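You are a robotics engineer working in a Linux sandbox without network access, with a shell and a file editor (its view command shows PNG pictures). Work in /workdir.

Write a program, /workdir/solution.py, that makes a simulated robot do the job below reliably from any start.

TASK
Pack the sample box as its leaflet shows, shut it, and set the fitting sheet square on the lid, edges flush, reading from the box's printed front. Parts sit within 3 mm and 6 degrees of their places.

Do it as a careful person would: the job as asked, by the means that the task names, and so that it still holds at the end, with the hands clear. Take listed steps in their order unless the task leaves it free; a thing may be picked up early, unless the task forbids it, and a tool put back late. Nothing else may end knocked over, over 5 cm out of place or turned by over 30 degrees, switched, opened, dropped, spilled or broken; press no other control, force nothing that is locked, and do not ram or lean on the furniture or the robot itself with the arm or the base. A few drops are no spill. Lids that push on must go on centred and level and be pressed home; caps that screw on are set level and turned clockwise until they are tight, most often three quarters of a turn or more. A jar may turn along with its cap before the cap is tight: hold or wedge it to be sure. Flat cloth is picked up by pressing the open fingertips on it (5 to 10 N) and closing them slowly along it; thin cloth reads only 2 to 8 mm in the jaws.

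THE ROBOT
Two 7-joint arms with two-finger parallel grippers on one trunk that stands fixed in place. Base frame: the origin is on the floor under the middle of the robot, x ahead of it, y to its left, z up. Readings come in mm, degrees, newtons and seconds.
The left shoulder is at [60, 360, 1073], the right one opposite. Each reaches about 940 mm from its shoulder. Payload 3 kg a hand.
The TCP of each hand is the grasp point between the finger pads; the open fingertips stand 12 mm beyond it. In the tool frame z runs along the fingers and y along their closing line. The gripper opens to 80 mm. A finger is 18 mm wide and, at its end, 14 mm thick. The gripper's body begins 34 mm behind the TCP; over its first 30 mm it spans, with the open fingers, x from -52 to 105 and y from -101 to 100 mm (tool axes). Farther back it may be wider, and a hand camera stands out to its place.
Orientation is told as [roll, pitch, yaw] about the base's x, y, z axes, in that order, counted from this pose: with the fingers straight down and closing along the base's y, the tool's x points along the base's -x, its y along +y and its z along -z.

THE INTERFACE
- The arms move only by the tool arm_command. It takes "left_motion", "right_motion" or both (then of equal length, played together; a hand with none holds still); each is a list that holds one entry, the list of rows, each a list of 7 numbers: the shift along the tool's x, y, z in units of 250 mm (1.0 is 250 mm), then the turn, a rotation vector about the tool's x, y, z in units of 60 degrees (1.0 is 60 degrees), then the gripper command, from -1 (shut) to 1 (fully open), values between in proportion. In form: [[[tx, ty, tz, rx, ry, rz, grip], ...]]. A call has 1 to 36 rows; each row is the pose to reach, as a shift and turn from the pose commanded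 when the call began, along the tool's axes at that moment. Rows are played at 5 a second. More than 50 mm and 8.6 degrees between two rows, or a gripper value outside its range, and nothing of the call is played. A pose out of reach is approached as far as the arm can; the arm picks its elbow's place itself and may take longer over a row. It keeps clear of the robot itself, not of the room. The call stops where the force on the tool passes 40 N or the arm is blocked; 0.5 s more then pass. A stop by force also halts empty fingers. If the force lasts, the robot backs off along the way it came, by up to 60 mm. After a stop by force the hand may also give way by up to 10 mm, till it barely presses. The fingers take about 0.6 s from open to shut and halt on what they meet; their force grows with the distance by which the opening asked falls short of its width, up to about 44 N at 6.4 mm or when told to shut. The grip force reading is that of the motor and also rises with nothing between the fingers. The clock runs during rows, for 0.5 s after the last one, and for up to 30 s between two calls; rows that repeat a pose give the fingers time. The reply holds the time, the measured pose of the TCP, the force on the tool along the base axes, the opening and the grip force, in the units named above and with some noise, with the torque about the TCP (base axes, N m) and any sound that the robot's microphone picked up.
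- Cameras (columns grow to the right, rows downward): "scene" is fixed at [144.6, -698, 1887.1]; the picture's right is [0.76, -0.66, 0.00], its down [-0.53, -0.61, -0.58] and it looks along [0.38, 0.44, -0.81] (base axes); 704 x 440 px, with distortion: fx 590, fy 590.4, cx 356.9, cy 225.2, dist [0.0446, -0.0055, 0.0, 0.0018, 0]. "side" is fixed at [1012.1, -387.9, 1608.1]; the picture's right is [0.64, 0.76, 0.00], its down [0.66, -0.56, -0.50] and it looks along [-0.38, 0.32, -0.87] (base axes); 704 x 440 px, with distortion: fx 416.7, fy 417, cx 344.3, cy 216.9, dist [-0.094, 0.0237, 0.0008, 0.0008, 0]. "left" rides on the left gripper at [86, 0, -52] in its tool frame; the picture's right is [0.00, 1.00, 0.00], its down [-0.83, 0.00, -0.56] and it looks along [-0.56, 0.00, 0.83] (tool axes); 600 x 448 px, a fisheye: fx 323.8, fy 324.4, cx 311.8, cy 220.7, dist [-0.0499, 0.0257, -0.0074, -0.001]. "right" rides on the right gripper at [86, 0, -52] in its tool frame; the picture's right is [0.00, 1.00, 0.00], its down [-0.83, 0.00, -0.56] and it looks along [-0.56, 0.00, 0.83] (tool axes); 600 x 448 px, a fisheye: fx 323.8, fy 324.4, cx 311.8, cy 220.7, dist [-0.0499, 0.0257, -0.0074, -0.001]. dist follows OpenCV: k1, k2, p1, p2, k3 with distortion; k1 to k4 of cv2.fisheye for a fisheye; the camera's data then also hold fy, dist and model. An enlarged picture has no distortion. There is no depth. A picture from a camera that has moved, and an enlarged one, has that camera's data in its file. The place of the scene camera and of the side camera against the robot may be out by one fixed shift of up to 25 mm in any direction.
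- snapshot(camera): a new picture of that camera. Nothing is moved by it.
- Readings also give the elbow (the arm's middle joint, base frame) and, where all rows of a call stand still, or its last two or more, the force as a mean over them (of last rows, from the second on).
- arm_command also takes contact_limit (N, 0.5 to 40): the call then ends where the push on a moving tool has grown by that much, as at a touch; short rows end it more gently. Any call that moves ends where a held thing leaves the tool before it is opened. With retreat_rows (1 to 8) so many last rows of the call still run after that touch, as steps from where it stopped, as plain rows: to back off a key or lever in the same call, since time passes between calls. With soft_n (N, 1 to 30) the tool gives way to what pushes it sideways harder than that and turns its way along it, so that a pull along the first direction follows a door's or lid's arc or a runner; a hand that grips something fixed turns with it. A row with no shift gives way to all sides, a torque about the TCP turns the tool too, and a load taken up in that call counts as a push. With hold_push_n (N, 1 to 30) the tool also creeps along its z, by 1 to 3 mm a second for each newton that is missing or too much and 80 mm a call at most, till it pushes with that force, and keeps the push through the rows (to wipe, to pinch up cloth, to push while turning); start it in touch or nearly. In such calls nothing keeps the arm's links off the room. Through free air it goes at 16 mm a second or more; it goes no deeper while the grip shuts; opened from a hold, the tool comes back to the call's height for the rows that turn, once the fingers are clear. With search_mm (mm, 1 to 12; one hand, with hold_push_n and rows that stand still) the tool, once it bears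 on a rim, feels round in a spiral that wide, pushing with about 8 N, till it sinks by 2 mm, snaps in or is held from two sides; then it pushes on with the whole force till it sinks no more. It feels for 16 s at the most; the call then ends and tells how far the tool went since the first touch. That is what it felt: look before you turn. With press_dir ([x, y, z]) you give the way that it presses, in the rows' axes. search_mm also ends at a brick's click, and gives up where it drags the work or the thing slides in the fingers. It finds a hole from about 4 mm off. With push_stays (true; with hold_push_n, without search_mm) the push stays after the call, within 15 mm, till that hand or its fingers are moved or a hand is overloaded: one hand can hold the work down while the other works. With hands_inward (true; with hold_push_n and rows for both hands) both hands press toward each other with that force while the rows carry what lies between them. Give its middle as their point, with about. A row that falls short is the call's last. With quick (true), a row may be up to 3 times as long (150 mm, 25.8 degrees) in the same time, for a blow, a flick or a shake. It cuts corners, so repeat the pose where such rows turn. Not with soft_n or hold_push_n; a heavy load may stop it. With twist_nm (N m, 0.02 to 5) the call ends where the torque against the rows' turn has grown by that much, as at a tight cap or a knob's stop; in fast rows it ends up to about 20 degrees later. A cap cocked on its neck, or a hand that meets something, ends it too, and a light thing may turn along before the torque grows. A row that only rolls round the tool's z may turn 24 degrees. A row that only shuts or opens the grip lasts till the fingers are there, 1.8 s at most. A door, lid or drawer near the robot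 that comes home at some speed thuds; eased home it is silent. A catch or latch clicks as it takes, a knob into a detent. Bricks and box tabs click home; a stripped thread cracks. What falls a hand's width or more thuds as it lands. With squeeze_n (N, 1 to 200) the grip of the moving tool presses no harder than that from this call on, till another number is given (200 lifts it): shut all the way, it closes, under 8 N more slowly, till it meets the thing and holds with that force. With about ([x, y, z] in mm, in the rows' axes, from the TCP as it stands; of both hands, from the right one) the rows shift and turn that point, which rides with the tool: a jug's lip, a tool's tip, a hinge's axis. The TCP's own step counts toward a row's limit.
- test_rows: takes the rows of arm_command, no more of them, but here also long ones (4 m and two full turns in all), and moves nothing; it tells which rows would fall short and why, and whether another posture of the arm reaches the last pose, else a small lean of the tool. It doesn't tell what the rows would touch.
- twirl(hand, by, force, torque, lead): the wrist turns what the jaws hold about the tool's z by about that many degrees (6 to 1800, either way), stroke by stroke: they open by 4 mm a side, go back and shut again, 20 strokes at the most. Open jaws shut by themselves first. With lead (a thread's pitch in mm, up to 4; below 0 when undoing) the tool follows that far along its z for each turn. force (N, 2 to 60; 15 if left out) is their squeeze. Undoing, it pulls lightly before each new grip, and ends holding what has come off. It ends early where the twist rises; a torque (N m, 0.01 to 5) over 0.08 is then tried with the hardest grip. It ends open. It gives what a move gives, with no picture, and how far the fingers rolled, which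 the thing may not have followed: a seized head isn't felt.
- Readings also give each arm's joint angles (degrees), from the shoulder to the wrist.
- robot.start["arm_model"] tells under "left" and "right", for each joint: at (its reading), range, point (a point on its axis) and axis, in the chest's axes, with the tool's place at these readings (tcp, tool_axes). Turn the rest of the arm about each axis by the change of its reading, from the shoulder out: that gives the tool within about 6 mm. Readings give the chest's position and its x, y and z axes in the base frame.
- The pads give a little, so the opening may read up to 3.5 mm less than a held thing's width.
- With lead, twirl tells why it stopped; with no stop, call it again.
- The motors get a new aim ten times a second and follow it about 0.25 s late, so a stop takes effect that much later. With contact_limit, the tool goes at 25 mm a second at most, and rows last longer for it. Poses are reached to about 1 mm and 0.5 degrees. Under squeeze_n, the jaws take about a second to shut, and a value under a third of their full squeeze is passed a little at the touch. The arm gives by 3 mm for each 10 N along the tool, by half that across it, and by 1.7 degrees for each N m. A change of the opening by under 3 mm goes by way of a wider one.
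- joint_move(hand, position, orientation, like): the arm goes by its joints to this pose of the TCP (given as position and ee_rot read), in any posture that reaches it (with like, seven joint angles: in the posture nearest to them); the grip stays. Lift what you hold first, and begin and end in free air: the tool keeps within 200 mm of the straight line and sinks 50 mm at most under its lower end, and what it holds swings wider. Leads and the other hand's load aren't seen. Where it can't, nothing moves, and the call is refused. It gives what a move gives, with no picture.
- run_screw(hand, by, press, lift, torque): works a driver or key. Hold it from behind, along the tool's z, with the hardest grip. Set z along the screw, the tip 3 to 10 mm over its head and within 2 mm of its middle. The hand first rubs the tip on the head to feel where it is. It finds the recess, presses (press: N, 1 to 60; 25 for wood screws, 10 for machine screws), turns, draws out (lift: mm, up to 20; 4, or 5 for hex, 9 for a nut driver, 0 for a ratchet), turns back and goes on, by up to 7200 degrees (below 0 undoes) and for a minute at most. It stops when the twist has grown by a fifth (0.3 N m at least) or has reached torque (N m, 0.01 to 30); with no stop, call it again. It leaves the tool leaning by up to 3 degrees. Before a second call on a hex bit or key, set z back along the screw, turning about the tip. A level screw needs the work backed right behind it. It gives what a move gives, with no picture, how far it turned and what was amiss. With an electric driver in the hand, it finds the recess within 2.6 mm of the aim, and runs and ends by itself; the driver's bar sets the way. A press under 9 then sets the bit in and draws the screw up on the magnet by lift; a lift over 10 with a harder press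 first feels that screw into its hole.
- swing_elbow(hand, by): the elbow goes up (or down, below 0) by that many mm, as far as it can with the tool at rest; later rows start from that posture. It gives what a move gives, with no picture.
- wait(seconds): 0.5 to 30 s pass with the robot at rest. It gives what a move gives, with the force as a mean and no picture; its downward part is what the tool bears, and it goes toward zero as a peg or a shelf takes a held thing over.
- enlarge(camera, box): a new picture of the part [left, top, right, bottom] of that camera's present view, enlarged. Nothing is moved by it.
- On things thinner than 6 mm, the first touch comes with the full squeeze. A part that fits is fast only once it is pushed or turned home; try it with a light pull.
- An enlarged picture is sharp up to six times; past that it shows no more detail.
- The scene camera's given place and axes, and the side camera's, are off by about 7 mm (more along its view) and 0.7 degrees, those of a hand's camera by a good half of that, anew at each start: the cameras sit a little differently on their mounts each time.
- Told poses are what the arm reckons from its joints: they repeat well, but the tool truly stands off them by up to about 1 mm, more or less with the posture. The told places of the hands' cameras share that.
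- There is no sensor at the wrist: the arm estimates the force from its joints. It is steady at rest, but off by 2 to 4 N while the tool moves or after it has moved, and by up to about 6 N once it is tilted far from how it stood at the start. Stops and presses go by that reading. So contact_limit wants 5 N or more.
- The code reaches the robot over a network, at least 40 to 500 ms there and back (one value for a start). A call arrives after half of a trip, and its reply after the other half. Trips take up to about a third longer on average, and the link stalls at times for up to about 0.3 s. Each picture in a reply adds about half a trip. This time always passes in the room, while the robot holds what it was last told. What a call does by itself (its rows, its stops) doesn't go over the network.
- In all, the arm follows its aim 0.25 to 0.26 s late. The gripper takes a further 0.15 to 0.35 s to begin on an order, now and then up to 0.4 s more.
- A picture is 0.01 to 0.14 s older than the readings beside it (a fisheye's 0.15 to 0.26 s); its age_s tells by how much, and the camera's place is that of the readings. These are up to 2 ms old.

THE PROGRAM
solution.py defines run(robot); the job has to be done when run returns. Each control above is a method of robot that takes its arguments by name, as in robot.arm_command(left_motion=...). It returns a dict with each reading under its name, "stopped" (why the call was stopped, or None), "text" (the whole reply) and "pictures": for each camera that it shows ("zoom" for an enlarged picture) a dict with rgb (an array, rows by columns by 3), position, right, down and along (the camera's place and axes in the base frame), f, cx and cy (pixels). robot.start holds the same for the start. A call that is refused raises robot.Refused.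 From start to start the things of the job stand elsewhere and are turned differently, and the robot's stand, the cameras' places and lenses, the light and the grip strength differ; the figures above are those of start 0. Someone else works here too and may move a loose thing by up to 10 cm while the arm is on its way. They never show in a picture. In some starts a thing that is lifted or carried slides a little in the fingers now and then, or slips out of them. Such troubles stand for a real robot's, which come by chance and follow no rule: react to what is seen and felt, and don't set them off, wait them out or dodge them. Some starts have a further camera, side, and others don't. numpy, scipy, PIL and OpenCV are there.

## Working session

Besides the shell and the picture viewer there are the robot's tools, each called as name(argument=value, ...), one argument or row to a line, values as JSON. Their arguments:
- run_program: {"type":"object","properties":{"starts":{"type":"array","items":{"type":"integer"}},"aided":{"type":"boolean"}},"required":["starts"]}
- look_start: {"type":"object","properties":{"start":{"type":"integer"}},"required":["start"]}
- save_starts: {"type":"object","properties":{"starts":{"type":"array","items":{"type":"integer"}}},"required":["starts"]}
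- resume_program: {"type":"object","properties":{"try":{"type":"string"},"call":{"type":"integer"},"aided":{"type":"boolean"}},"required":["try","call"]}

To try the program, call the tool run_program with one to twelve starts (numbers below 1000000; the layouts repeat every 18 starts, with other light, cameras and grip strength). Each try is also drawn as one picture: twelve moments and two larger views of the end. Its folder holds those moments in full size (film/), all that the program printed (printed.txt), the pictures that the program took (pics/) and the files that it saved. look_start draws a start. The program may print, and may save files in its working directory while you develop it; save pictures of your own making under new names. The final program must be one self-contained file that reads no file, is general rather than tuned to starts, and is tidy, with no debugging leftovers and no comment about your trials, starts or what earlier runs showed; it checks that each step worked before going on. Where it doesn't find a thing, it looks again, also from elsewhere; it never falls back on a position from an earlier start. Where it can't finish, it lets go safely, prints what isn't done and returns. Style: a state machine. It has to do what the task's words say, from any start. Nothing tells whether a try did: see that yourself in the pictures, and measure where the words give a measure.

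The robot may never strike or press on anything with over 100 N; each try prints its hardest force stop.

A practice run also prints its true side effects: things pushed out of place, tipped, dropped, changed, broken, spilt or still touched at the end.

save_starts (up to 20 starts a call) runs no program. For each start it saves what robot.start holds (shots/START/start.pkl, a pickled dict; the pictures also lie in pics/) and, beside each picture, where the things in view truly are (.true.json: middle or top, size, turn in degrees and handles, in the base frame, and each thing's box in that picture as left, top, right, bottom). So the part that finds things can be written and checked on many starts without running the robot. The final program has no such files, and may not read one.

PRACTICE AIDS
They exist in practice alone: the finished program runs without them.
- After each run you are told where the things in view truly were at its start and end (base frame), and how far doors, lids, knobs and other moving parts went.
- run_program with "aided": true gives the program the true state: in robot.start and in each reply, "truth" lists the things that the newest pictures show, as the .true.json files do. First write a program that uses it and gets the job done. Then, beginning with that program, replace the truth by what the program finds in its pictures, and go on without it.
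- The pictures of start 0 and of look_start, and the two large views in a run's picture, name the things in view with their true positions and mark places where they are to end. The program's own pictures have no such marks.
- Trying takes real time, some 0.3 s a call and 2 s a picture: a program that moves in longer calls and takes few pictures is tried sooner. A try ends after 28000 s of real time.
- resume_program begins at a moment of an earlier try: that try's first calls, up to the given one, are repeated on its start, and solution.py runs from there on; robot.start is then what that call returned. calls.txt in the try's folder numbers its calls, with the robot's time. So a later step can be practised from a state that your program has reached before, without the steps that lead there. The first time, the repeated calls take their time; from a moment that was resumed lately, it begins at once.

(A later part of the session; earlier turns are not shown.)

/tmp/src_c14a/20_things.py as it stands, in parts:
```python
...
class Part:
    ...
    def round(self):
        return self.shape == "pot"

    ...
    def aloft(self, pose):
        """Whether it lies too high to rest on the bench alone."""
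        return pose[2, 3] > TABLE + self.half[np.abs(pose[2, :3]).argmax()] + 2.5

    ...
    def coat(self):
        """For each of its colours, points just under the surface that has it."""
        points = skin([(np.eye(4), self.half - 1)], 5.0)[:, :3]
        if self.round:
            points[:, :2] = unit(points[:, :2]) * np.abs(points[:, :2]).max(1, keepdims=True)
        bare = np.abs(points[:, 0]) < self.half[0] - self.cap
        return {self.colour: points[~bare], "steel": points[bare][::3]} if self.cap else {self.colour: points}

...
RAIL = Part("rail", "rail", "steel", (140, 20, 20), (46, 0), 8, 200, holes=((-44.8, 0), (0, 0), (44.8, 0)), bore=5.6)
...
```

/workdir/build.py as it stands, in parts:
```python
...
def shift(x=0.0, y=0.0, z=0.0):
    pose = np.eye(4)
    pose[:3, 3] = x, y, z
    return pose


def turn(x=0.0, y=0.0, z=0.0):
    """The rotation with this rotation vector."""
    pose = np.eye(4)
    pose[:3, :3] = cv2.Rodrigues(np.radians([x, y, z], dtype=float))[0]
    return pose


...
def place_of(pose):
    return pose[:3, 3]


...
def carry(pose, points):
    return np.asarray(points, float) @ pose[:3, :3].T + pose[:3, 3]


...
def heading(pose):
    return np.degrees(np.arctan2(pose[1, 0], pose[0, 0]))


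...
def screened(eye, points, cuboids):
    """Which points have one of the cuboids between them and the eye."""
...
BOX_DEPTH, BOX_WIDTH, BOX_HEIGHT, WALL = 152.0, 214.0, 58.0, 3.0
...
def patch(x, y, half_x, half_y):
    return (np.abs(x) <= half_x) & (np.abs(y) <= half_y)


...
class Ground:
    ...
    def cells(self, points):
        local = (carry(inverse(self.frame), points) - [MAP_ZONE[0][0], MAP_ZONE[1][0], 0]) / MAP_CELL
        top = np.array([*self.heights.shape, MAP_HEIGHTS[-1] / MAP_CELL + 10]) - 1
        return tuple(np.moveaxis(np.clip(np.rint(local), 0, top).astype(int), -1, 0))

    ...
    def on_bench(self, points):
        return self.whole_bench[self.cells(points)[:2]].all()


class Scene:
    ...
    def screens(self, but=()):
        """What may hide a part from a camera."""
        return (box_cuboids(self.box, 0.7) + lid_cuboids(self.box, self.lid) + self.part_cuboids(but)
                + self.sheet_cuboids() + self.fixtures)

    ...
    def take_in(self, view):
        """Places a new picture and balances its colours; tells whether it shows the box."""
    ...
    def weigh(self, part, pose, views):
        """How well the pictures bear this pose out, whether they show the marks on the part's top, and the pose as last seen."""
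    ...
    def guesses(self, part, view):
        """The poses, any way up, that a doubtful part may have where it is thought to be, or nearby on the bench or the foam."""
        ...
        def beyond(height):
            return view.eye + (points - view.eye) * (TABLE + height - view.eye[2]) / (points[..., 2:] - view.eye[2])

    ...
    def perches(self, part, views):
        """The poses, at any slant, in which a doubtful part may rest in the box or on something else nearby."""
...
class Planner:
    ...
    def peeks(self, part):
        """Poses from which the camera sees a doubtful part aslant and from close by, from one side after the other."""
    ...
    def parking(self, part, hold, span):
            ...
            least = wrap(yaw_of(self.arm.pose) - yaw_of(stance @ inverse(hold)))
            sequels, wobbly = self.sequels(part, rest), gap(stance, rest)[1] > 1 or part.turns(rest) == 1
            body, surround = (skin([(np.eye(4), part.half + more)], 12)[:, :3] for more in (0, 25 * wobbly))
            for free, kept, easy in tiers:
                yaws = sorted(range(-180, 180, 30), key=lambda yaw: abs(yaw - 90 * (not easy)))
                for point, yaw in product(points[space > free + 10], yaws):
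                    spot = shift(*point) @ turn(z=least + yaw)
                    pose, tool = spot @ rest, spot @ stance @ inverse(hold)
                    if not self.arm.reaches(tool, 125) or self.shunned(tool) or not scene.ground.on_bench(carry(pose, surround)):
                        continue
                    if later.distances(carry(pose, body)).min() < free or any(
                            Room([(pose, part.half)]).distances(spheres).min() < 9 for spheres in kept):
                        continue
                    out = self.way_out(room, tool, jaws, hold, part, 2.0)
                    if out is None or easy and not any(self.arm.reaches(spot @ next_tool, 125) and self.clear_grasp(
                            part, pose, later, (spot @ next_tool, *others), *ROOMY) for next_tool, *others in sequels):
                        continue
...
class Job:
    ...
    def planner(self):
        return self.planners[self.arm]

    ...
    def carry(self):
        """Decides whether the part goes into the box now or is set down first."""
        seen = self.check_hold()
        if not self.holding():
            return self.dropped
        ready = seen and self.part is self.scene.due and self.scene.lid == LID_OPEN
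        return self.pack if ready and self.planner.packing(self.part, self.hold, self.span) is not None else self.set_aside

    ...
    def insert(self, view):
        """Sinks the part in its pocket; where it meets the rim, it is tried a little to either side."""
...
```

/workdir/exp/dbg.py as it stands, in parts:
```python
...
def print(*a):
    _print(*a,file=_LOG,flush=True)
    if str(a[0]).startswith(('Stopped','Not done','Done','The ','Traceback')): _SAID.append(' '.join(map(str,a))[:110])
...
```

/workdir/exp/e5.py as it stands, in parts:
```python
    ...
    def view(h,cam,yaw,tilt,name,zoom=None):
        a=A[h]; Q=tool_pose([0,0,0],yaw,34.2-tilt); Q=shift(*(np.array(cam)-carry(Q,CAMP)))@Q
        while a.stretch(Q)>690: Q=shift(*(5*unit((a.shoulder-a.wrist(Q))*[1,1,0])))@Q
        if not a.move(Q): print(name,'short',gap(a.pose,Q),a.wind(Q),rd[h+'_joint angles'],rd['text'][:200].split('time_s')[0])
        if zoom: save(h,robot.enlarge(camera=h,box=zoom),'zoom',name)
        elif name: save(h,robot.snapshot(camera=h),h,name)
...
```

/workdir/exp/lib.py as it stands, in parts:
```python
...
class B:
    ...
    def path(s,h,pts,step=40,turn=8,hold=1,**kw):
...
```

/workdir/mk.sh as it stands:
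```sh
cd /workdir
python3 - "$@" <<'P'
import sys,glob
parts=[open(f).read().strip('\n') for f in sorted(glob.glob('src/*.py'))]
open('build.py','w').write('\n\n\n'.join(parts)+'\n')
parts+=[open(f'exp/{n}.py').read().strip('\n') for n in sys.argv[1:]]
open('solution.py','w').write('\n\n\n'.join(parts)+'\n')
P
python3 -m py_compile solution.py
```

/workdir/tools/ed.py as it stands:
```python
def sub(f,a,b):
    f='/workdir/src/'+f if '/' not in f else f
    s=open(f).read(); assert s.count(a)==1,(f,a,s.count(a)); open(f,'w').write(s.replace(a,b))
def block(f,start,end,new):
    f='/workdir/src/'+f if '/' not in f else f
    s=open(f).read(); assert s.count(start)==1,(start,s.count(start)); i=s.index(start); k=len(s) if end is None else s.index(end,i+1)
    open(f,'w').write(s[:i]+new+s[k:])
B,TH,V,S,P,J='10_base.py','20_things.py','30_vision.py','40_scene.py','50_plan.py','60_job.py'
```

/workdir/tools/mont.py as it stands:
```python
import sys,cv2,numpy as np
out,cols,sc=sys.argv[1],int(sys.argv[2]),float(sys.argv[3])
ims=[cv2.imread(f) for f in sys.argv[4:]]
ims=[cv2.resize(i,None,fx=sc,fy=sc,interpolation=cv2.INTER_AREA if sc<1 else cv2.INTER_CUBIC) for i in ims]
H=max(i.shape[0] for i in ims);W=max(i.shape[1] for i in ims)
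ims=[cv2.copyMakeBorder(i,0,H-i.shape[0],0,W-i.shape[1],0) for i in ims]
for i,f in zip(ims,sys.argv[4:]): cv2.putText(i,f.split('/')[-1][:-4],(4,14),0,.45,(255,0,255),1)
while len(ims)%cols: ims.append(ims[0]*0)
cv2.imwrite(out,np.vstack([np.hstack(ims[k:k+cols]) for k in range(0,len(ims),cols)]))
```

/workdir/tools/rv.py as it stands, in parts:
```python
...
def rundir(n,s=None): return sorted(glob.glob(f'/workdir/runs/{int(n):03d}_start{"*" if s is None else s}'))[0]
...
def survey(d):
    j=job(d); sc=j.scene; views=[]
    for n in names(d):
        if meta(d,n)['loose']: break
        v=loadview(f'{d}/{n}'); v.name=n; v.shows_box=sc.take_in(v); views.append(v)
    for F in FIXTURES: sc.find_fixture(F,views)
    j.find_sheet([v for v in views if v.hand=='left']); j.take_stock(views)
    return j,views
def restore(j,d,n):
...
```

```bash
cd /workdir && cat src/40_scene.py
```

```text
# ---------------------------------------------------------------- what is known of the scene

BOX_ZONE = ((350.0, 950.0), (-400.0, 400.0))
WORK_ZONE, SHEET_ZONE = ((-240.0, 420.0), (-500.0, 420.0)), ((-320.0, 440.0), (-340.0, 560.0))
NEARBY = ((-150.0, 150.0), (-150.0, 150.0))
MAP_ZONE, MAP_CELL, MAP_HEIGHTS = ((-260.0, 520.0), (-600.0, 560.0)), 6.0, np.arange(42.0, 330.0, 6.0)
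PERCH_CELL, PERCH_GRID = 3.0, np.array([84, 84, 36])
MOUNTS = {"right": slice(0, 6), "left": slice(6, 12)}
CORNERS = np.array([[x, y, z] for x in (-1, 1) for y in (-1, 1) for z in (-1, 1)], float)


def level_step(pose, step):
    """The pose shifted along the base's axes, yawed and, by a fifth number, rolled about its own length."""
    return shift(*step[:3]) @ shift(*place_of(pose)) @ turn(z=step[3]) @ turn_of(pose) @ turn(x=step[4:].sum())


def fit_level(views, outline, pose, cover, screens):
    """Lays the outline of a thing that lies level on the pictures; returns its pose and the fit."""
    fit = align(views, outline, lambda view, step: inverse(view.pose) @ level_step(pose, step), cover, screens)
    return level_step(pose, fit.step), fit


class Ground:
    """A map of the bench and of the most that unknown things can rise above it.

    A place is free where some camera has looked through it at bare ground.
    """

    def __init__(self, box):
        self.frame = box
        self.points = plane(box, *MAP_ZONE, 0.0, MAP_CELL)
        self.heights = np.full(self.points.shape[:2], MAP_HEIGHTS[-1])
        self.bench, self.whole_bench = np.zeros((2, *self.heights.shape), bool)
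        self.distances = None
        self.clear(box, (-BOX_DEPTH / 2 - 10, 1.5 * BOX_DEPTH), (-BOX_WIDTH / 2 - 15, BOX_WIDTH / 2 + 15))

    def clear(self, frame, x, y):
        """Marks a stretch on which all that stands is known."""
        local = carry(inverse(frame), self.points)
        self.heights[patch(local[..., 0] - np.mean(x), local[..., 1] - np.mean(y), np.ptp(x) / 2, np.ptp(y) / 2)] = 0

    def carve(self, view, low_things):
        bare = view.bare()
        for pose, half in low_things:
            corners = view.pixels(carry(pose, CORNERS * (half + 4)))
            cv2.fillConvexPoly(bare, cv2.convexHull(corners.astype(np.int32)), 1)
        for height in MAP_HEIGHTS:
            doubted = np.flatnonzero(self.heights > height)
            points = self.points.reshape(-1, 3)[doubted] + [0, 0, height]
            pixels = view.pixels(points)
            hit = view.framed(pixels)
            hit[hit] = bare[tuple(pixels[hit, ::-1].astype(int).T)] > 0
            hit[hit] = ~screened(view.eye, points[hit], view.blinds)
            self.heights.flat[doubted[hit]] = height if height > MAP_HEIGHTS[0] else 0
        self.bench |= view.sees(self.points) & (view.sample(view.pixels(self.points), view.shows("bench") * bare) > 0.5)
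        self.whole_bench = ndimage.binary_closing(self.bench, np.ones((13, 13)))
        self.distances = None

    def cells(self, points):
        local = (carry(inverse(self.frame), points) - [MAP_ZONE[0][0], MAP_ZONE[1][0], 0]) / MAP_CELL
        top = np.array([*self.heights.shape, MAP_HEIGHTS[-1] / MAP_CELL + 10]) - 1
        return tuple(np.moveaxis(np.clip(np.rint(local), 0, top).astype(int), -1, 0))

    def distance(self, points):
        if self.distances is None:
            levels = np.arange(MAP_HEIGHTS[-1] / MAP_CELL + 10) * MAP_CELL
            heights = ndimage.grey_closing(ndimage.grey_opening(self.heights, 3), 9)
            self.distances = ndimage.distance_transform_edt(levels >= heights[..., None], MAP_CELL) - MAP_CELL / 2
        return self.distances[self.cells(points)]

    def on_bench(self, points):
        return self.whole_bench[self.cells(points)[:2]].all()


class Scene:
    """The things of the job, as the hands' cameras have seen them.

    The box and the errors of both cameras' mounts are estimated together, from every picture
    that shows the box. It is astray when a picture that should show it does not, and covered once
    the sheet lies on it. A part is packed, loose, doubtful (about there, but to be looked at) or missing;
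    it counts as upset from the first doubt until it has been seen upright again.
    """

    def __init__(self):
        self.state = np.zeros(16)
        self.cover = spread([3.5] * 3, [0.5] * 3, [3.5] * 3, [0.5] * 3, [6, 6, 0.5, 3])
        self.bench = {}
        self.ground = None
        self.lid, self.covered, self.astray = LID_OPEN, False, False
        self.loose, self.doubtful, self.packed = {}, {}, {}
        self.upset, self.queried = set(), {part: [] for part in PARTS}
        self.sheet = self.rest = None
        self.fixtures = []

    @property
    def box(self):
        return shift(*self.state[12:15]) @ turn(z=self.state[15])

    @property
    def sheet_place(self):
        """Where the sheet's face belongs: on the lid, with its heading toward the hinge."""
        return self.box @ shift(z=LID_TOP + SHEET_THICKNESS) @ turn(z=-90)

    @property
    def due(self):
        return next((part for part in PARTS if part not in self.packed), None)

    def part_cuboids(self, but=()):
        poses = {**self.loose, **self.doubtful, **{part: self.box @ pose for part, pose in self.packed.items()}}
        return [(pose, part.half) for part, pose in poses.items() if part not in but]

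    def sheet_cuboids(self):
        """The sheet, and the rest that it lay on."""
        x, y = SHEET_LENGTH / 2, SHEET_WIDTH / 2
        sheet = [] if self.sheet is None else [cuboid(self.sheet, (-x, x), (-y, y), (-SHEET_THICKNESS, 0))]
        return sheet + ([] if self.rest is None else [(self.rest, np.array(REST_SIZE) / 2 + [4, 8, 0])])

    def screens(self, but=()):
        """What may hide a part from a camera."""
        return (box_cuboids(self.box, 0.7) + lid_cuboids(self.box, self.lid) + self.part_cuboids(but)
                + self.sheet_cuboids() + self.fixtures)

    def find_fixture(self, fixture, views):
        (score, top), = search(views, fixture.pattern, fixture.radius, self.box, fixture.zone, fixture.height,
                               range(-30, 31, 3), self.screens(), cell=4.0, count=1)
        pose, fit = fit_level(views, fixture.outline, top @ shift(z=-fixture.height), spread(6, 6, 0.3, 2), self.screens())
        if score > 0.4 and fit.share > 0.4:
            self.fixtures += fixture.cuboids(pose)
            self.ground.clear(pose, *fixture.surroundings)

    def map_ground(self, view):
        self.ground.carve(view, [cuboid(self.box, (-BOX_DEPTH / 2, BOX_DEPTH / 2), (-BOX_WIDTH / 2, BOX_WIDTH / 2), (0, BOX_HEIGHT))]
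                          + self.part_cuboids() + self.sheet_cuboids())

    # The box and its lid

    def box_stands_at(self, pose):
        return gap(pose, self.box)[0] < 5 and not self.astray

    def doubt_box(self, push):
        self.cover = self.cover + spread([0] * 12, push, push, 0, push / 3)

    def take_in(self, view):
        """Places a new picture and balances its colours; tells whether it shows the box."""
        view.mount = view.mount @ nudge(self.state[MOUNTS[view.hand]])
        view.pose = view.tool @ view.mount
        view.balance(self.bench.get(view.hand, np.median(view.rgb, (0, 1))))
        there = self.ground is not None and self.follow_box(view)
        if not there and not self.find_box(view):
            return False
        points = plane(self.box, (-100, 250), (-300, 170), 0.0, 8.0)
        points = points[view.sees(points, box_cuboids(self.box, -8) + self.screens())]
        if len(points) > 400:
            self.bench[view.hand] = np.median(view.sample(view.pixels(points)[None])[0], 0)
            view.balance(self.bench[view.hand])
        return True

    def follow_box(self, view):
        """Lays the box's edges on the picture, allowing for a push that it may have had."""
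        def camera(step):
            return view.told @ nudge((self.state + step[:16])[MOUNTS[view.hand]]) @ nudge(step[16:])

        def relative(_, step):
            state = self.state + step[:16]
            return inverse(camera(step)) @ shift(*state[12:15]) @ turn(z=state[15])

        def outline(eye):
            return box_outline(eye, [part for part in PARTS if part not in self.packed]) if self.lid else shut_box_outline(eye)

        def fit_within(drift):
            cover = block_diag(self.cover + spread([0] * 12, drift, drift, 0, drift / 2), spread([0.4] * 3, [0.06] * 3))
            return align([view], outline, relative, cover, screens)

        screens = self.screens()[1:] if self.lid else [(pose, half + [2.5, 2.5, 0]) for pose, half in self.sheet_cuboids()]
        known = self.cover[12, 12] < 4
        still, pushed = fit_within(0.15), fit_within(4.0)
        fit = pushed if pushed.merit > still.merit + 3 else still
        if fit.matched < 40 or fit.share < (0.55 if known and fit is still else 0.7):
            self.astray |= bool(still.samples > 110 and still.share < 0.22)
            return False
        view.pose = camera(fit.step)
        self.state, self.cover, self.astray = self.state + fit.step[:16], fit.cover[:16, :16], False
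        view.mount = inverse(view.tool) @ view.told @ nudge(self.state[MOUNTS[view.hand]])
        return True

    def find_box(self, view):
        before = self.state, self.cover, self.astray
        top = plain_pattern("white" if self.covered else "teal", BOX_DEPTH / 2, BOX_WIDTH / 2)
        pattern, z = (box_pattern, FOAM_TOP) if self.lid else (top, LID_TOP)
        for score, pose in search([view], pattern, 160, shift(z=TABLE), BOX_ZONE, z, range(-60, 61, 4), cell=4.0):
            self.state = np.r_[self.state[:12], pose[:2, 3], TABLE, heading(pose)]
            self.cover = block_diag(self.cover[:12, :12], spread([6, 6, 0.5, 3]))
            if score > 0.3 and self.follow_box(view):
                self.ground = self.ground or Ground(self.box)
                return True
            self.state, self.cover, self.astray = before
        return False

    def lid_angle(self, view):
        """The angle at which the lid covers the most of its colour in the picture, refined on its edges, or None."""
        face = plane(np.eye(4), (2, BOX_DEPTH), (2 - BOX_WIDTH / 2, BOX_WIDTH / 2), -LID_THICKNESS / 2, 4.0).reshape(-1, 3)
        teal = 2 * view.shows("teal") - 1

        def covered(angle):
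            lid = self.box @ lid_frame(angle)
            points = carry(lid, face)
            rays = view.eye - points
            areas = 16.0 * view.sees(points) * np.abs(rays @ lid[:3, 2]) / np.linalg.norm(rays, axis=1) ** 3
            return view.sample(view.pixels(points)[None], teal)[0] @ areas

        guess = max(np.arange(0.0, LID_OPEN + 1, 2.0), key=covered)
        if abs(unit(carry(inverse(self.box @ lid_frame(guess)), view.eye))[2]) < sin(12):
            return None
        fit = align([view], lid_outline, lambda _, step: inverse(view.pose) @ self.box @ lid_frame(guess + step[0]), spread(1.5))
        return guess + fit.step[0] if covered(guess) > 0.025 else None

    # The parts

    def marked(self, part, pose, view):
        """Whether the holes or the print on the part's top show where this pose has them; None if the picture cannot tell.

        The rail's holes go right through it; unless it lies on them, they need not look dark from straight ahead.
        """
        if part is RAIL and carry(inverse(pose), view.eye)[2] < 0:
            pose = pose @ turn(x=180)
        close, top, screens = view.zoom or view, pose @ shift(z=part.half[2]), self.screens([part])
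        if part.holes and close.sharpness(top) > 3.2 / part.bore:
            eye, shut = carry(inverse(top), view.eye), part is not RAIL or abs(pose[2, 2]) > 0.9
            holes = [hole for hole in part.holes if shut or unit(eye - (*hole, 0))[2] < cos(20)]
            clearness, least = close.spots(top, holes, part.bore, screens) if holes else None, 0.22
        elif view.zoom and close.sharpness(top) > 1.8:
            clearness, least = close.lettering(top, *part.half[:2] * (0.55 if part.round else 0.75), not part.round, screens), 0.04
        else:
            return None
        return None if clearness is None else bool(clearness > least)

    def fit_part(self, part, pose, views, doubt, spin=None):
        """Lays the outline of a part at rest on the pictures. On its side, the rail may rest on its head or lean on its foot."""
        spin = 0.01 if part.round and abs(pose[2, 2]) > 0.9 else spin or 60 * doubt / (np.abs(pose[:2, :3]) @ part.size).max() + 1
        roll = [8.0] if part is RAIL and abs(pose[2, 1]) > 0.9 else []
        _, fit = fit_level(views, part.outline, pose, spread(doubt, doubt, 0.4, spin, roll), self.screens([part]))
        return level_step(pose, fit.step[:4] * [1, 1, 0, 1]), fit

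    def sight(self, part, pose, views, doubt=2.5, spin=None):
        """The share of the part's outline that the pictures show near this pose, and its pose there; or None.

        The rail mirrors what is round it, so its colour is no test.
        """
        pose, fit = self.fit_part(part, pose, views, doubt, spin)
        screens, ends = self.screens([part]), np.array_split(part.painted(pose), 2)
        coloured = part is RAIL or all(any(view.share(part.colour, end, screens) > 0.35 for view in views) for end in ends)
        return (fit.share, pose) if fit.matched > 20 and fit.share > (0.55 if coloured else 0.7) else None

    def sightings(self, part, views, frame, zone):
        """The poses in which the part fits the pictures somewhere in a level zone, the best first."""
        found, others = [], Room(self.screens([part]))
        screens = box_cuboids(self.box) + lid_cuboids(self.box, self.lid) + self.fixtures
        rests, flips = (part.rests[::2], part.rests[:2]) if part in self.upset else (part.rests[:1],) * 2
        for rest in rests:
            length, width, height = np.abs(rest[:3, :3]) @ part.size
            tumbled = part.turns(rest) > 0
            yaws = [0] if part.round and not tumbled else np.arange(0, 180, 300 / length + 2)
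            spins, doubts = (range(0, 180, 30), (4.0, 10.0)) if tumbled and length < 1.4 * width else ([0], (3.0,))
            for score, top in search(views, part.pattern(rest), max(length, width) / 2 + 16, frame, zone, height, yaws, screens):
                middle = top @ shift(z=-height / 2)
                if score > 0.25 and others.distances(place_of(middle)[None])[0] > 6:
                    poses = (middle @ turn(z=spin) @ rest @ flip for spin, flip in product(spins, flips))
                    fits = filter(None, (self.sight(part, pose, views, *doubts) for pose in poses))
                    found += sorted(fits, key=lambda fit: fit[0])[-1:]
        return [pose for _, pose in sorted(found, key=lambda fit: -fit[0])]

    def weigh(self, part, pose, views):
        """How well the pictures bear this pose out, whether they show the marks on the part's top, and the pose as last seen."""
        weight, marks = 0.0, set()
        for view in views:
            for close in filter(None, (view, view.zoom)):
                seen, fit = self.fit_part(part, pose, [close], 2.0 if close is view else 1.0)
                if fit.share > 0.5:
                    weight, pose = weight + fit.weight, seen
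            marks.add(self.marked(part, pose, view))
        return weight * (1.5 if True in marks else False not in marks), True in marks, pose

    def over_box(self, pose, margin=0.0):
        x, y, _ = place_of(inverse(self.box) @ pose)
        return patch(x, y, BOX_DEPTH / 2 + margin, BOX_WIDTH / 2 + margin)

    def near_seat(self, part):
        """Whether a loose part lies upright at about its own place in the box."""
        return part in self.loose and not part.turns(self.loose[part]) and gap(self.loose[part], self.box @ part.seat())[0] < 5

    def guesses(self, part, view):
        """The poses, any way up, that a doubtful part may have where it is thought to be, or nearby on the bench or the foam."""
        thought, flips = self.doubtful[part], part.rests[:2]
        poses = [seen[1] for seen in (self.sight(part, thought @ flip, [view], 4.0) for flip in flips) if seen][:1]
        for floor in (0, FOAM_TOP)[:1 + self.over_box(thought, 70)]:
            near = self.sightings(part, [view], shift(*thought[:2, 3], TABLE + floor), NEARBY)
            poses += [pose for pose in near if self.over_box(pose) == bool(floor)][:3]
        return [pose @ flip for pose in poses for flip in flips]

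    def evidence(self, part, colour, points, view):
        """What the picture says for or against this colour at each point; little, where a known thing lies behind it."""
        def beyond(height):
            return view.eye + (points - view.eye) * (TABLE + height - view.eye[2]) / (points[..., 2:] - view.eye[2])

        x, y, _ = np.moveaxis(carry(inverse(self.box), beyond(FOAM_TOP)), -1, 0)
        ends = np.where(patch(x, y, BOX_DEPTH / 2, BOX_WIDTH / 2)[..., None], beyond(FOAM_TOP), beyond(0))
        known = screened(view.eye, ends, [(pose, half + 1.5) for pose, half in self.screens([part])[1:]])
        shown = view.sample(view.pixels(points), view.shows(colour, 0.6))
        return view.sees(points, self.screens([part])) * shown * (1 - 0.5 * known)

    def perches(self, part, views):
        """The poses, at any slant, in which a doubtful part may rest in the box or on something else nearby."""
        corner, coat = np.r_[self.doubtful[part][:2, 3] - PERCH_CELL * PERCH_GRID[:2] / 2, TABLE], part.coat()
        points = corner + PERCH_CELL * np.moveaxis(np.indices(PERCH_GRID), 0, -1).reshape(-1, PERCH_GRID[2], 3)
        maps = [sum(self.evidence(part, colour, points, view) for view in views).reshape(PERCH_GRID) ** 2 for colour in coat]

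        def score(places, turns):
            cells = (np.moveaxis(turns @ body.T + (places - corner)[..., None], 1, 0) / PERCH_CELL for body in coat.values())
            return sum(ndimage.map_coordinates(values, at, order=1).sum(1) for values, at in zip(maps, cells))

        def refit(pose, doubt):
            fit = align(views, part.outline, lambda view, step: inverse(view.pose) @ pose @ nudge(step),
                        spread(2, 2, 2, doubt, [20 * doubt / part.size[0]] * 2), self.screens([part]))
            return fit.weight, pose @ nudge(fit.step)

        def best(fits, count):
            return [pose for _, pose in sorted(fits, key=lambda fit: -fit[0])[:count]]

        likely = points.reshape(-1, 3)[np.argsort(-ndimage.uniform_filter(maps[0], 3).ravel())[:1000]]
        rolls = [turn(), turn(x=90), turn(y=90)] if part.round else [turn(x=roll) for roll in range(0, 360, 90)]
        poses = best((refit(rough @ roll, 10) for rough in anneal(score, likely, max(part.size)) for roll in rolls), 6)
        poses = best((refit(pose @ roll, 3) for pose in poses for roll in rolls), 3)
        return [pose @ flip for pose in poses for flip in part.rests[:2] if part.aloft(pose) and self.sight(part, pose, views, 1.0)]

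    def settle(self, part, found):
        """Ends the doubt about a part: it lies as it was last thought to, or it is missing."""
        pose = self.doubtful.pop(part)
        if found:
            self.loose[part] = pose
            if not part.turns(pose):
                self.upset.discard(part)

    def find_part(self, part, views):
        """Looks for the part anywhere on the bench; one that may have tumbled stays in doubt."""
        poses = self.sightings(part, views, self.box, WORK_ZONE)
        if part not in self.upset:
            marks = [{self.marked(part, pose, view) for view in views} for pose in poses]
            poses = [pose for pose, seen in zip(poses, marks) if True in seen or False not in seen]
        if poses:
            (self.doubtful if part in self.upset else self.loose)[part] = poses[0]
        return bool(poses)

    def review(self, view):
        """Checks on the loose parts that lie in plain view; a doubt that has been cleared is not raised again."""
        for part, pose in list(self.loose.items()):
            if np.linalg.norm(place_of(pose) - view.eye) < 330 and view.sees(part.painted(pose), self.screens([part])).mean() > 0.7:
                seen = self.sight(part, pose, [view])
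                if seen and self.marked(part, seen[1], view) is not False:
                    self.loose[part] = seen[1]
                elif not any(gap(pose, old)[0] < 4 and part.turns(pose) == part.turns(old) for old in self.queried[part]):
                    self.queried[part].append(pose)
                    self.doubt(part, pose)

    def doubt(self, part, pose):
        self.loose.pop(part, None)
        self.doubtful[part] = pose
        self.upset.add(part)

    def fit_held(self, part, hold, view):
        """The part's pose in the tool, which may have slid or twisted between the pads, or None.

        With its foot hidden, only a small change can be told; with most of it hidden, it is taken to sit as it did.
        """
        def relative(_, step):
            return inverse(view.mount) @ nudge(step) @ hold

        def hidden(points):
            return view.sees(points, screens[1:]).sum() < 0.5 * view.sees(points).sum()

        best, screens, pose = None, box_cuboids(self.box, 0.7) + self.part_cuboids(self.loose), view.true_tool @ hold
        edges = carry(pose, part.outline(place_of(inverse(hold) @ view.mount))[:, 0])
        if hidden(edges):
            return hold
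        changes = (1.0, 0.3, 0.3, 0.3, 0.6, 0.3), (4.0, 0.3, 2.5, 0.3, 5.0, 0.3), (4.0, 0.8, 3.0, 4.0, 12.0, 2.0)
        for doubts in changes[:1] if hidden(edges[edges[:, 2] < pose[2, 3] - part.half[2] + 6]) else changes:
            fit = align([view], part.outline, relative, spread(doubts), screens)
            if fit.share > (0.5 if fit.matched > 20 else 0.7) and (best is None or fit.score > 1.1 * best.score):
                best = fit
        return best and nudge(best.step) @ hold

    def fit_in_box(self, part, view):
        """The pose of a part that was let go in its pocket, or None unless it lies flat on the floor of it."""
        seat = self.box @ part.seat()
        yaw = 0.01 if part.round else 1.0

        def relative(_, step):
            return inverse(view.pose) @ seat @ nudge(step)

        flat, free = (align([view], part.outline, relative, cover, self.screens([part]))
                      for cover in (spread(1.3, 1.3, 0.2, 0.2, 0.2, yaw), spread(2.5, 2.5, 4.0, 6.0, 6.0, 2 * yaw)))
        level = flat.score > 0.8 * free.score or free.step[2] + np.abs(np.radians(free.step[3:5])) @ part.half[1::-1] < 4
        seated = level and flat.share > 0.5 and np.linalg.norm(flat.step[:2]) < (3.9 if part is RAIL else 2.7)
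        return seat @ nudge(flat.step) if seated else None

    # The sheet

    def fit_sheet(self, pose, views, doubt):
        """The sheet's pose near this one, or None; the pictures may disagree a little about it."""
        screens = lid_cuboids(self.box, self.lid) + box_cuboids(self.box, 0.7)
        pose, _ = fit_level(views, sheet_outline, pose, spread(doubt, doubt, 0.4, doubt / 2), screens)
        fits = [fit_level([view], sheet_outline, pose, spread(1.0, 1.0, 0.4, 0.3), screens)[1] for view in views]
        return pose if sum(fit.matched for fit in fits) > max(40, 0.7 * sum(fit.samples for fit in fits)) else None

    def find_sheet(self, views, height):
        """Finds the sheet lying level at this height, with y toward its heading, which is its darkest margin."""
        screens = lid_cuboids(self.box, self.lid) + box_cuboids(self.box, 0.7)
        for score, pose in search(views, plain_pattern("white", SHEET_LENGTH / 2, SHEET_WIDTH / 2), 152, self.box,
                                  SHEET_ZONE, height, range(0, 180, 4), screens, cell=4.0):
            pose = self.fit_sheet(pose, views, 4.0) if score > 0.25 else None
            if pose is not None:
                margin = plane(np.eye(4), (-95, 95), (48, 68), 0.0, 1.0).reshape(-1, 3)
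                self.sheet = max((pose, pose @ turn(z=180)), key=lambda way: max(
                    view.ink(carry(way, margin), screens) for view in views))
                return True
        return False
```

```bash
cd /workdir && cat tools/rv.py && ls runs/061_start229 | head -80 && cat exp/dbg.py | head -120
```

```text
import sys; sys.path.insert(0,'/workdir/tools')
from ds import *
import pickle,os
np.set_printoptions(precision=2,suppress=True,linewidth=200)
class RB: pass
PN={p.name:p for p in PARTS}
def rundir(n,s=None): return sorted(glob.glob(f'/workdir/runs/{int(n):03d}_start{"*" if s is None else s}'))[0]
def meta(d,n): return json.load(open(f'{d}/{n}.json'))
def names(d): return sorted(os.path.basename(f)[:-5] for f in glob.glob(d+'/v[0-9]*.json'))
def job(d):
    s=int(d.split('start')[1])%18; rb=RB(); rb.start=pickle.load(open(f'/workdir/shots/{s}/start.pkl','rb')); return Job(rb)
def survey(d):
    j=job(d); sc=j.scene; views=[]
    for n in names(d):
        if meta(d,n)['loose']: break
        v=loadview(f'{d}/{n}'); v.name=n; v.shows_box=sc.take_in(v); views.append(v)
    for F in FIXTURES: sc.find_fixture(F,views)
    j.find_sheet([v for v in views if v.hand=='left']); j.take_stock(views)
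    return j,views
def restore(j,d,n):
    m=meta(d,n); sc=j.scene; sc.state=np.array(m['state']); sc.cover=np.array(m['cover']); sc.lid=m['lid']
    sc.packed={PN[k]:np.array(x) for k,x in m['packed'].items()}; sc.loose={PN[k]:np.array(x) for k,x in m['loose'].items()}
    sc.doubtful={PN[k]:np.array(x) for k,x in m.get('doubtful',{}).items()}; sc.upset={PN[k] for k in m.get('upset',[])}
    sc.sheet=m['sheet'] and np.array(m['sheet']); sc.rest=m['rest'] and np.array(m['rest']); sc.bench={k:np.array(x) for k,x in m['bench'].items()}
    j.part=m['part'] and PN[m['part']]; j.hold=m['hold'] and np.array(m['hold'])
    if sc.ground is None: sc.ground=Ground(sc.box)
    v=loadview(f'{d}/{n}'); v.name=n; (j.right if v.hand=='right' else j.left).pose=v.tool
    return v,m
def hmap(j,things=(),k=3):
    g=j.scene.ground; g.distance(np.zeros(3)); H=(g.distances<0).sum(2)*6
    im=cv2.applyColorMap(np.uint8(np.clip(H*1.5,0,255)),cv2.COLORMAP_JET); im[(H==0)&g.bench]=(120,150,170); im=cv2.resize(im,None,fx=k,fy=k,interpolation=0)
    for t in things:
        if 'size' in t:
            c=carry(inverse(g.frame)@shift(*t['centre'])@turn(z=t['yaw']),np.array([[1,1,0],[1,-1,0],[-1,-1,0],[-1,1,0]])*t['size']/2)
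            cv2.polylines(im,[np.int32((c[:,1::-1]-[MAP_ZONE[1][0],MAP_ZONE[0][0]])/6*k+k/2)],True,(255,255,255))
    return np.ascontiguousarray(im[::-1,::-1]),H
def cached(s):
    D=pickle.load(open(f'/workdir/mc/{s}.pkl','rb')); j=job(D.pop('dir')); sc=j.scene; g=D.pop('ground'); sc.__dict__.update(D)
    sc.loose={PN[k]:v for k,v in {**D['loose'],**D['doubtful']}.items()}; sc.doubtful={}; sc.ground=Ground(sc.box); sc.ground.__dict__.update(g)
    return j
calls.txt
film
film.png
log.txt
pics
printed.txt
solution.py
v003.json
v003.png
v005.json
v005.png
v007.json
v007.png
v009.json
v009.png
v011.json
v011.png
v013.json
v013.png
v016.json
v016.png
v018.json
v018.png
v020.json
v020.png
v022.json
v022.png
v026.json
v026.png
v041.json
v041.png
v044.json
v044.png
v047.json
v047.png
v051.json
v051.png
v055.json
v055.png
v063.json
v063.png
v066.json
v066.png
v073.json
v073.png
v075.json
v075.png
v079.json
v079.png
v081.json
v081.png
v083.json
v083.png
v085.json
v085.png
v087.json
v087.png
zv041.json
zv041.png
zv044.json
zv044.png
zv047.json
zv047.png
zv051.json
zv051.png
zv075.json
zv075.png
import json, time, traceback
_T={}; _N=[0]; _J=[None]
_TN={'rail':'sample rail','small block':'small show block','medium block':'medium show block','large block':'large show block','white pot':'white cap pot','orange pack':'orange seal pack','yellow pot':'yellow grease pot'}
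np.set_printoptions(precision=2,suppress=True,linewidth=200)
_LOG=open('log.txt','w'); _print=print; _SAID=[]
def print(*a):
    _print(*a,file=_LOG,flush=True)
    if str(a[0]).startswith(('Stopped','Not done','Done','The ','Traceback')): _SAID.append(' '.join(map(str,a))[:110])
def _f(p): return 'None' if p is None else f'{place_of(p)} {rotvec(p)}'
class _R:
    def __init__(s,r):
        s.r=r; s.start=r.start; s.Refused=r.Refused; s.n=0; s.t=0
        if not all(h in r.start.get('pictures',{}) for h in HANDS):
            z={h:r.snapshot(camera=h) for h in HANDS}; s.start={**r.start,**z['left'],'pictures':{h:z[h]['pictures'][h] for h in HANDS}}
            s.start.setdefault('arm_model',{h:{'point':[[60,360*k,0]]} for h,k in (('left',1),('right',-1))})
    def __getattr__(s,k):
        def call(**a):
            try: z=getattr(s.r,k)(**a)
            except s.r.Refused as e: print('  REFUSED',k,e); raise
            s.n+=1; s.t=z.get('time_s',s.t); s.last=z
            for t in z.get('truth') or []: _T[t['name']]=t
            if z.get('stopped'): print(f'  #{s.n} STOP',z['stopped'][8:75])
            if z.get('heard'): print(f'  #{s.n} heard',z['heard'])
            if k=='test_rows' and 'fall short' in z['text']: print(f'  #{s.n} test:',z['text'][:160].replace('\n',' '))
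            if k=='arm_command': s.cmd=z
            if k=='swing_elbow': print('   elbow',z[a['hand']+'_joint angles'])
            return z
        return call
def _wrap(cls,name,after):
    f=getattr(cls,name)
    def g(*a,**k):
        r=f(*a,**k); after(r,*a,**k); return r
    setattr(cls,name,g)
def _pic(v,arm):
    j=_J[0]; z=j.robot.last; p=z['pictures'][arm.name]; n=f'v{j.robot.n:03d}'; v.name=n
    cv2.imwrite(n+'.png',p['rgb'][:,:,::-1]); d={k:(x.tolist() if hasattr(x,'tolist') else x) for k,x in p.items() if k!='rgb'}
    sc=j.scene; d.update(tool=arm.pose.tolist(),width=arm.opening,hand=arm.name,truth=z.get('truth'),state=sc.state.tolist(),cover=sc.cover.tolist(),lid=sc.lid,
        part=j.part and j.part.name,hold=None if j.hold is None else j.hold.tolist(),doubtful={p.name:q.tolist() for p,q in sc.doubtful.items()},upset=[p.name for p in sc.upset],packed={p.name:q.tolist() for p,q in sc.packed.items()},loose={p.name:q.tolist() for p,q in sc.loose.items()},
        sheet=None if sc.sheet is None else sc.sheet.tolist(),rest=None if sc.rest is None else sc.rest.tolist(),bench={k:x.tolist() for k,x in sc.bench.items()})
    json.dump(d,open(n+'.json','w'))
_wrap(Arm,'picture',_pic)
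def _play(r,arm,poses,*a,**k):
    if not r: print(f'  #{_J[0].robot.n} short',arm.name,np.array(gap(arm.pose,poses[-1])),'joints',_J[0].robot.cmd[arm.name+'_joint angles'],'F',_J[0].robot.cmd[arm.name+'_contact_force'],'w',arm.opening)
_wrap(Arm,'play',_play)
_wrap(Scene,'take_in',lambda r,s,v: None if r else print('  ',v.name,'no box'))
def _held(r,s,part,hold,v):
    o='' if r is None or not v.shows_box else 'in box '+_f(inverse(s.box@part.seat())@v.true_tool@r)
    print('  ',v.name,'held w',v.opening,'d',_f(None if r is None else r@inverse(hold)),o)
_wrap(Scene,'fit_held',_held)
_wrap(Scene,'fit_in_box',lambda r,s,p,v: print('  ',v.name,'pocket',_f(None if r is None else inverse(s.box@p.seat())@r)))
_wrap(Scene,'lid_angle',lambda r,s,v: print('  ',v.name,'lid',r and round(r,1),_T.get('sample box lid',{}).get('now','')))
_wrap(Scene,'find_part',lambda r,s,p,vs: print('   find',p.name,r and carry(inverse(s.box),place_of({**s.loose,**s.doubtful}[p])).round(),vs[-1].name))
_wrap(Scene,'fit_sheet',lambda r,s,p,vs,*a: print('  ',vs[-1].name,'sheet',_f(None if r is None else inverse(s.sheet_place)@r)))
_wrap(Arm,'take_posture',lambda r,a,*z: print('   posture',a.name,_J[0].robot.last[a.name+'_joint angles']))
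_wrap(Arm,'grip',lambda r,a,w,**k: w or print('   grip',a.opening))
_wrap(Scene,'find_fixture',lambda r,s,f,v: print('   fixtures',len(s.fixtures)))
_wrap(Planner,'parking',lambda r,s,p,h,w: print('   parking',r and _f(inverse(s.scene.box)@r[1]),r and yaw_and_lean(r[0].tool)))
def _tr(p):
    t=_T.get(_TN[p.name]); return t and (t['centre'],t['yaw'],t['tilt'])
_wrap(Scene,'settle',lambda r,s,p,f: print('   settle',p.name,*((place_of(s.loose[p]).round(),'z',s.loose[p][:3,2].round(2),'turns',p.turns(s.loose[p])) if f else ['MISSING']),'truth',_tr(p)))
_wrap(Scene,'doubt',lambda r,s,p,q: print('   doubt',p.name,place_of(q).round(),'truth',_tr(p)))
def _zoom(r,a,v,pts):
    if v.zoom:
        p=_J[0].robot.last['pictures']['zoom']; cv2.imwrite('z'+v.name+'.png',p['rgb'][:,:,::-1]); json.dump({k:(x.tolist() if hasattr(x,'tolist') else x) for k,x in p.items() if k!='rgb'},open('z'+v.name+'.json','w'))
_wrap(Arm,'enlarge',_zoom)
def _state(name):
    f=getattr(Job,name)
    def g(j,*a):
        print(f'#{j.robot.n} t={j.robot.t:.0f} {name}',j.part.name+' '+j.arm.name[0] if j.part and name in('pick','search','set_aside','pack','drag') else '',
              *([round(yaw_and_lean(a[1])[0]),yaw_and_lean(a[1])[1].round(),'jaws',a[0].jaws,'out',a[0].out] if name=='close_on' else []))
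        return f(j,*a)
    setattr(Job,name,g)
for _n in 'check_landing centre_rail examine press_lid inspect drag survey search hold_lid open_lid shut_lid pick close_on set_aside pack withdraw dropped locate_sheet scoop_sheet lay_sheet square_sheet'.split(): _state(_n)
def run(robot):
    j=_J[0]=Job(_R(robot))
    try: j.run()
    except Exception: print(traceback.format_exc())
    _print(' | '.join(_SAID)); print('calls',j.robot.n,'time',j.robot.t,'cpu',round(time.process_time()))
```

```bash
cd /workdir && rm -f /tmp/a.png && python3 tools/mont.py /tmp/a.png 2 1 runs/061_start229/v063.png runs/061_start229/v066.png runs/061_start229/v073.png runs/061_start229/v075.png && cat runs/061_start229/calls.txt | sed -n 62,78p | cut -c1-200
```

```text
62 166.9 s arm_command
63 167.0 s snapshot
64 169.1 s test_rows
65 175.6 s arm_command
66 175.7 s snapshot
67 177.0 s wait
68 180.1 s arm_command
69 181.5 s arm_command
70 183.0 s arm_command
71 184.4 s arm_command
72 188.6 s arm_command
73 188.6 s snapshot
74 197.7 s arm_command
75 197.7 s snapshot
76 207.7 s enlarge
77 211.8 s arm_command
78 216.4 s arm_command
```

View /tmp/a.png

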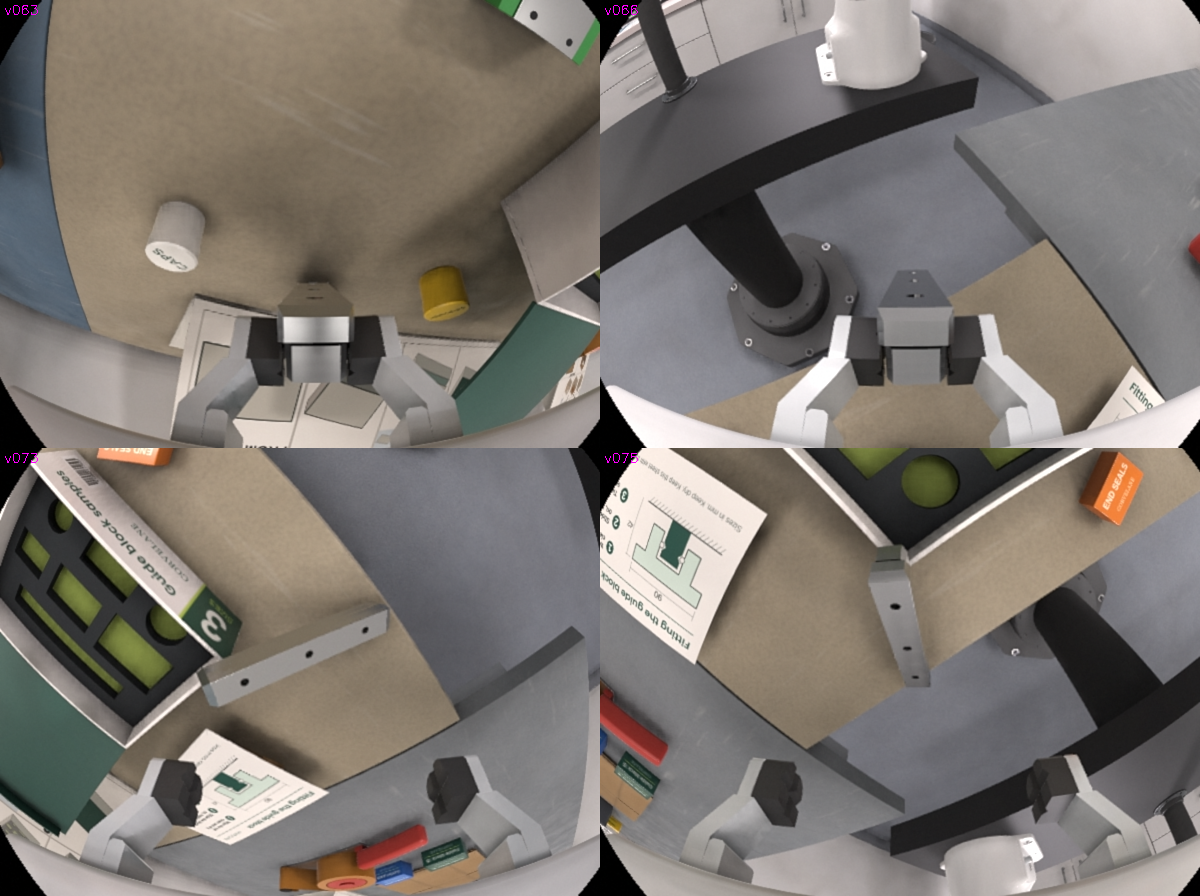

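```bash
cd /workdir && sh mk.sh dbg && cat > /tmp/t229.py <<'E'
import sys; sys.path.insert(0,'/workdir/tools')
from rv import *
import time
d=rundir(61,229); j,_=survey(d); sc=j.scene
views=[]
for n in ('v073','v075'):
    v,m=restore(j,d,n); v.shows_box=sc.take_in(v); views.append(v)
    print(n,v.shows_box,place_of(sc.doubtful[RAIL]))
    g=sc.guesses(RAIL,v); print([ (place_of(p).round(),round(heading(p))) for p in g])
    for p in g: print('  ',sc.weigh(RAIL,p,views)[:2])
print(list(j.planner.peeks(RAIL)).__len__())
t=time.time(); ps=sc.perches(RAIL,views); print(time.time()-t)
for p in ps: print(place_of(p),p[:3,0],sc.weigh(RAIL,p,views)[:2])
for sg in (1,-1):
  for roll in range(0,360,90):
    T=shift(493,182,773)@turn(z=150)@turn(y=30*sg)@turn(x=roll)
    print(sg,roll,sc.weigh(RAIL,T,views)[:2], RAIL.aloft(T))
print(RAIL.coat().keys())
E
python3 /tmp/t229.py; grep -n "def anneal" -A22 src/30_vision.py; grep -n "def coat" -A16 src/20_things.py; grep -n "def aloft" -A8 src/20_things.py
```

```text
v073 True [487.23 184.03 800.  ]
[]
v075 True [487.23 184.03 800.  ]
[(array([617., 284., 740.]), 100), (array([617., 284., 740.]), 100), (array([619., 285., 740.]), 100), (array([619., 285., 740.]), 100), (array([620., 270., 740.]), 99), (array([620., 270., 740.]), 99)]
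   (np.float64(15.67509016031876), False)
   (np.float64(17.6827135265553), False)
   (np.float64(0.0), False)
   (np.float64(0.0), False)
   (np.float64(20.048502876547904), False)
   (0.0, False)
4
3.4991211891174316
1 0 (np.float64(77.40304837256937), True) True
1 90 (np.float64(0.0), False) True
1 180 (np.float64(75.59303913152772), True) True
1 270 (np.float64(0.0), False) True
-1 0 (0.0, False) True
-1 90 (0.0, False) True
-1 180 (0.0, False) True
-1 270 (0.0, False) True
dict_keys(['steel'])
178:def anneal(score, places, size, groups=6):
179-    """Poses of a thing of this size that score well, one from each of several searches that begin at these places.
180-
181-    score(places, turns) rates many poses at once.
182-    """
183-    random = np.random.default_rng(0)
184-    found = []
185-    for _ in range(groups):
186-        middles = random.choice(places, 800)
187-        turns = Rotation.random(len(middles), random)
188-        for reach in np.geomspace(7.0, 0.7, 12):
189-            middles = middles + random.normal(0, reach, middles.shape)
190-            turns = Rotation.from_rotvec(random.normal(0, reach, middles.shape) * 2 / size) * turns
191-            best = np.argsort(-score(middles, turns.as_matrix()))[:40].repeat(10)
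192-            middles, turns = middles[best], turns[best]
193-        found.append(shift(*middles[0]) @ turn(*turns[0].as_rotvec(degrees=True)))
194-    return found
195-
196-
197-# ---------------------------------------------------------------- fitting outlines
198-
199-@dataclass
200-class Fit:
192:    def coat(self):
193-        """For each of its colours, points just under the surface that has it."""
194-        points = skin([(np.eye(4), self.half - 1)], 5.0)[:, :3]
195-        if self.round:
196-            points[:, :2] = unit(points[:, :2]) * np.abs(points[:, :2]).max(1, keepdims=True)
197-        bare = np.abs(points[:, 0]) < self.half[0] - self.cap
198-        return {self.colour: points[~bare], "steel": points[bare][::3]} if self.cap else {self.colour: points}
199-
200-    def painted(self, pose):
201-        """Points that have its own colour and lie uppermost in this pose, from one end to the other."""
202-        spans = (np.linspace(0.7 - size / 2, size / 2 - 0.7, min(int(size / 1.5), 30)) for size in self.size)
203-        points = np.stack(np.meshgrid(*spans, indexing="ij"), -1).reshape(-1, 3)
204-        if self.round:
205-            points = points[np.hypot(points[:, 0], points[:, 1]) < self.half[0] - 0.5]
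206-        elif self.cap:
207-            points = points[np.abs(points[:, 0]) > self.half[0] - self.cap]
208-        points = carry(pose, points)
158:    def aloft(self, pose):
159-        """Whether it lies too high to rest on the bench alone."""
160-        return pose[2, 3] > TABLE + self.half[np.abs(pose[2, :3]).argmax()] + 2.5
161-
162-    def grounded(self, attitude):
163-        """Its pose in this attitude with its lowest point at height 0."""
164-        up = attitude[2, :3]
165-        return shift(z=np.abs([np.hypot(*up[:2]), 0, up[2]] if self.round else up) @ self.half) @ attitude
166-
```

```bash
cd /workdir && grep -n "on_bench" src/*.py | cut -c1-170 && python3 - <<'E'
import sys; sys.path.insert(0,'/workdir/tools')
from ed import *
sub(S,'''        known = screened(view.eye, ends, [(pose, half + 1.5) for pose, half in self.screens([part])[1:]])
''','''        known = screened(view.eye, ends, [(pose, half + 1.5) for pose, half in self.screens([part])[1:]])
        known |= ~self.ground.on_bench(beyond(0)) & ~patch(x, y, BOX_DEPTH / 2, BOX_WIDTH / 2)
''')
sub(S,"        return self.whole_bench[self.cells(points)[:2]].all()","        return self.whole_bench[self.cells(points)[:2]]")
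sub(S,"little, where a known thing lies behind it.","little, where it lies before anything but bench or foam.")
sub(P,"not scene.ground.on_bench(carry(pose, surround)):","not scene.ground.on_bench(carry(pose, surround)).all():")
E
sh mk.sh dbg && python3 /tmp/t229.py | sed -n 11,22p; ls tools; ls runs | wc -l
```

```text
src/40_scene.py:71:    def on_bench(self, points):
src/50_plan.py:283:            borne = boxed or scene.ground.on_bench(place) or place[0] > min(pose[0, 3], scene.box[0, 3])
src/50_plan.py:359:                    if not self.arm.reaches(tool, 125) or self.shunned(tool) or not scene.ground.on_bench(carry(pose, surround)):
4
3.595595121383667
[493.57 182.52 773.42] [-0.75  0.44 -0.49] (np.float64(178.51819233091223), True)
[493.57 182.52 773.42] [-0.75  0.44 -0.49] (np.float64(37.924538443590535), True)
[493.57 182.53 773.41] [-0.75  0.44 -0.49] (np.float64(178.40583157316817), True)
[493.57 182.53 773.41] [-0.75  0.44 -0.49] (np.float64(38.12711399480987), True)
[493.57 182.52 773.41] [ 0.75 -0.44  0.49] (np.float64(178.5058059179927), True)
[493.57 182.52 773.41] [ 0.75 -0.44  0.49] (np.float64(38.003800663357), True)
1 0 (np.float64(77.40304837256937), True) True
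1 90 (np.float64(0.0), False) True
1 180 (np.float64(75.59303913152772), True) True
1 270 (np.float64(0.0), False) True
boxmove.py
cam.py
drops.py
ds.py
ed.py
final.py
fx.py
hb.py
held.py
hv.py
hv2.py
ik.py
ik2.py
ik3.py
landings.py
leans.py
lg.sh
mc.py
mc_again.py
mc_cache.py
mc_move.py
mc_show.py
mc_tumble.py
measure_box.py
mk_marks.py
mont.py
moves.py
pl.py
pv.py
rel.py
rv.py
slips.py
t7.py
t8.py
t9.py
t_astray.py
t_bias.py
t_bias2.py
t_bright.py
t_dragcases.py
t_exam.py
t_flip.py
t_held.py
t_insert.py
t_lay.py
t_lay2.py
t_lay3.py
t_packview.py
t_perch.py
t_railmove.py
t_rest.py
t_review.py
t_sheetfind.py
tr.py
truth.py
why.py
228
```

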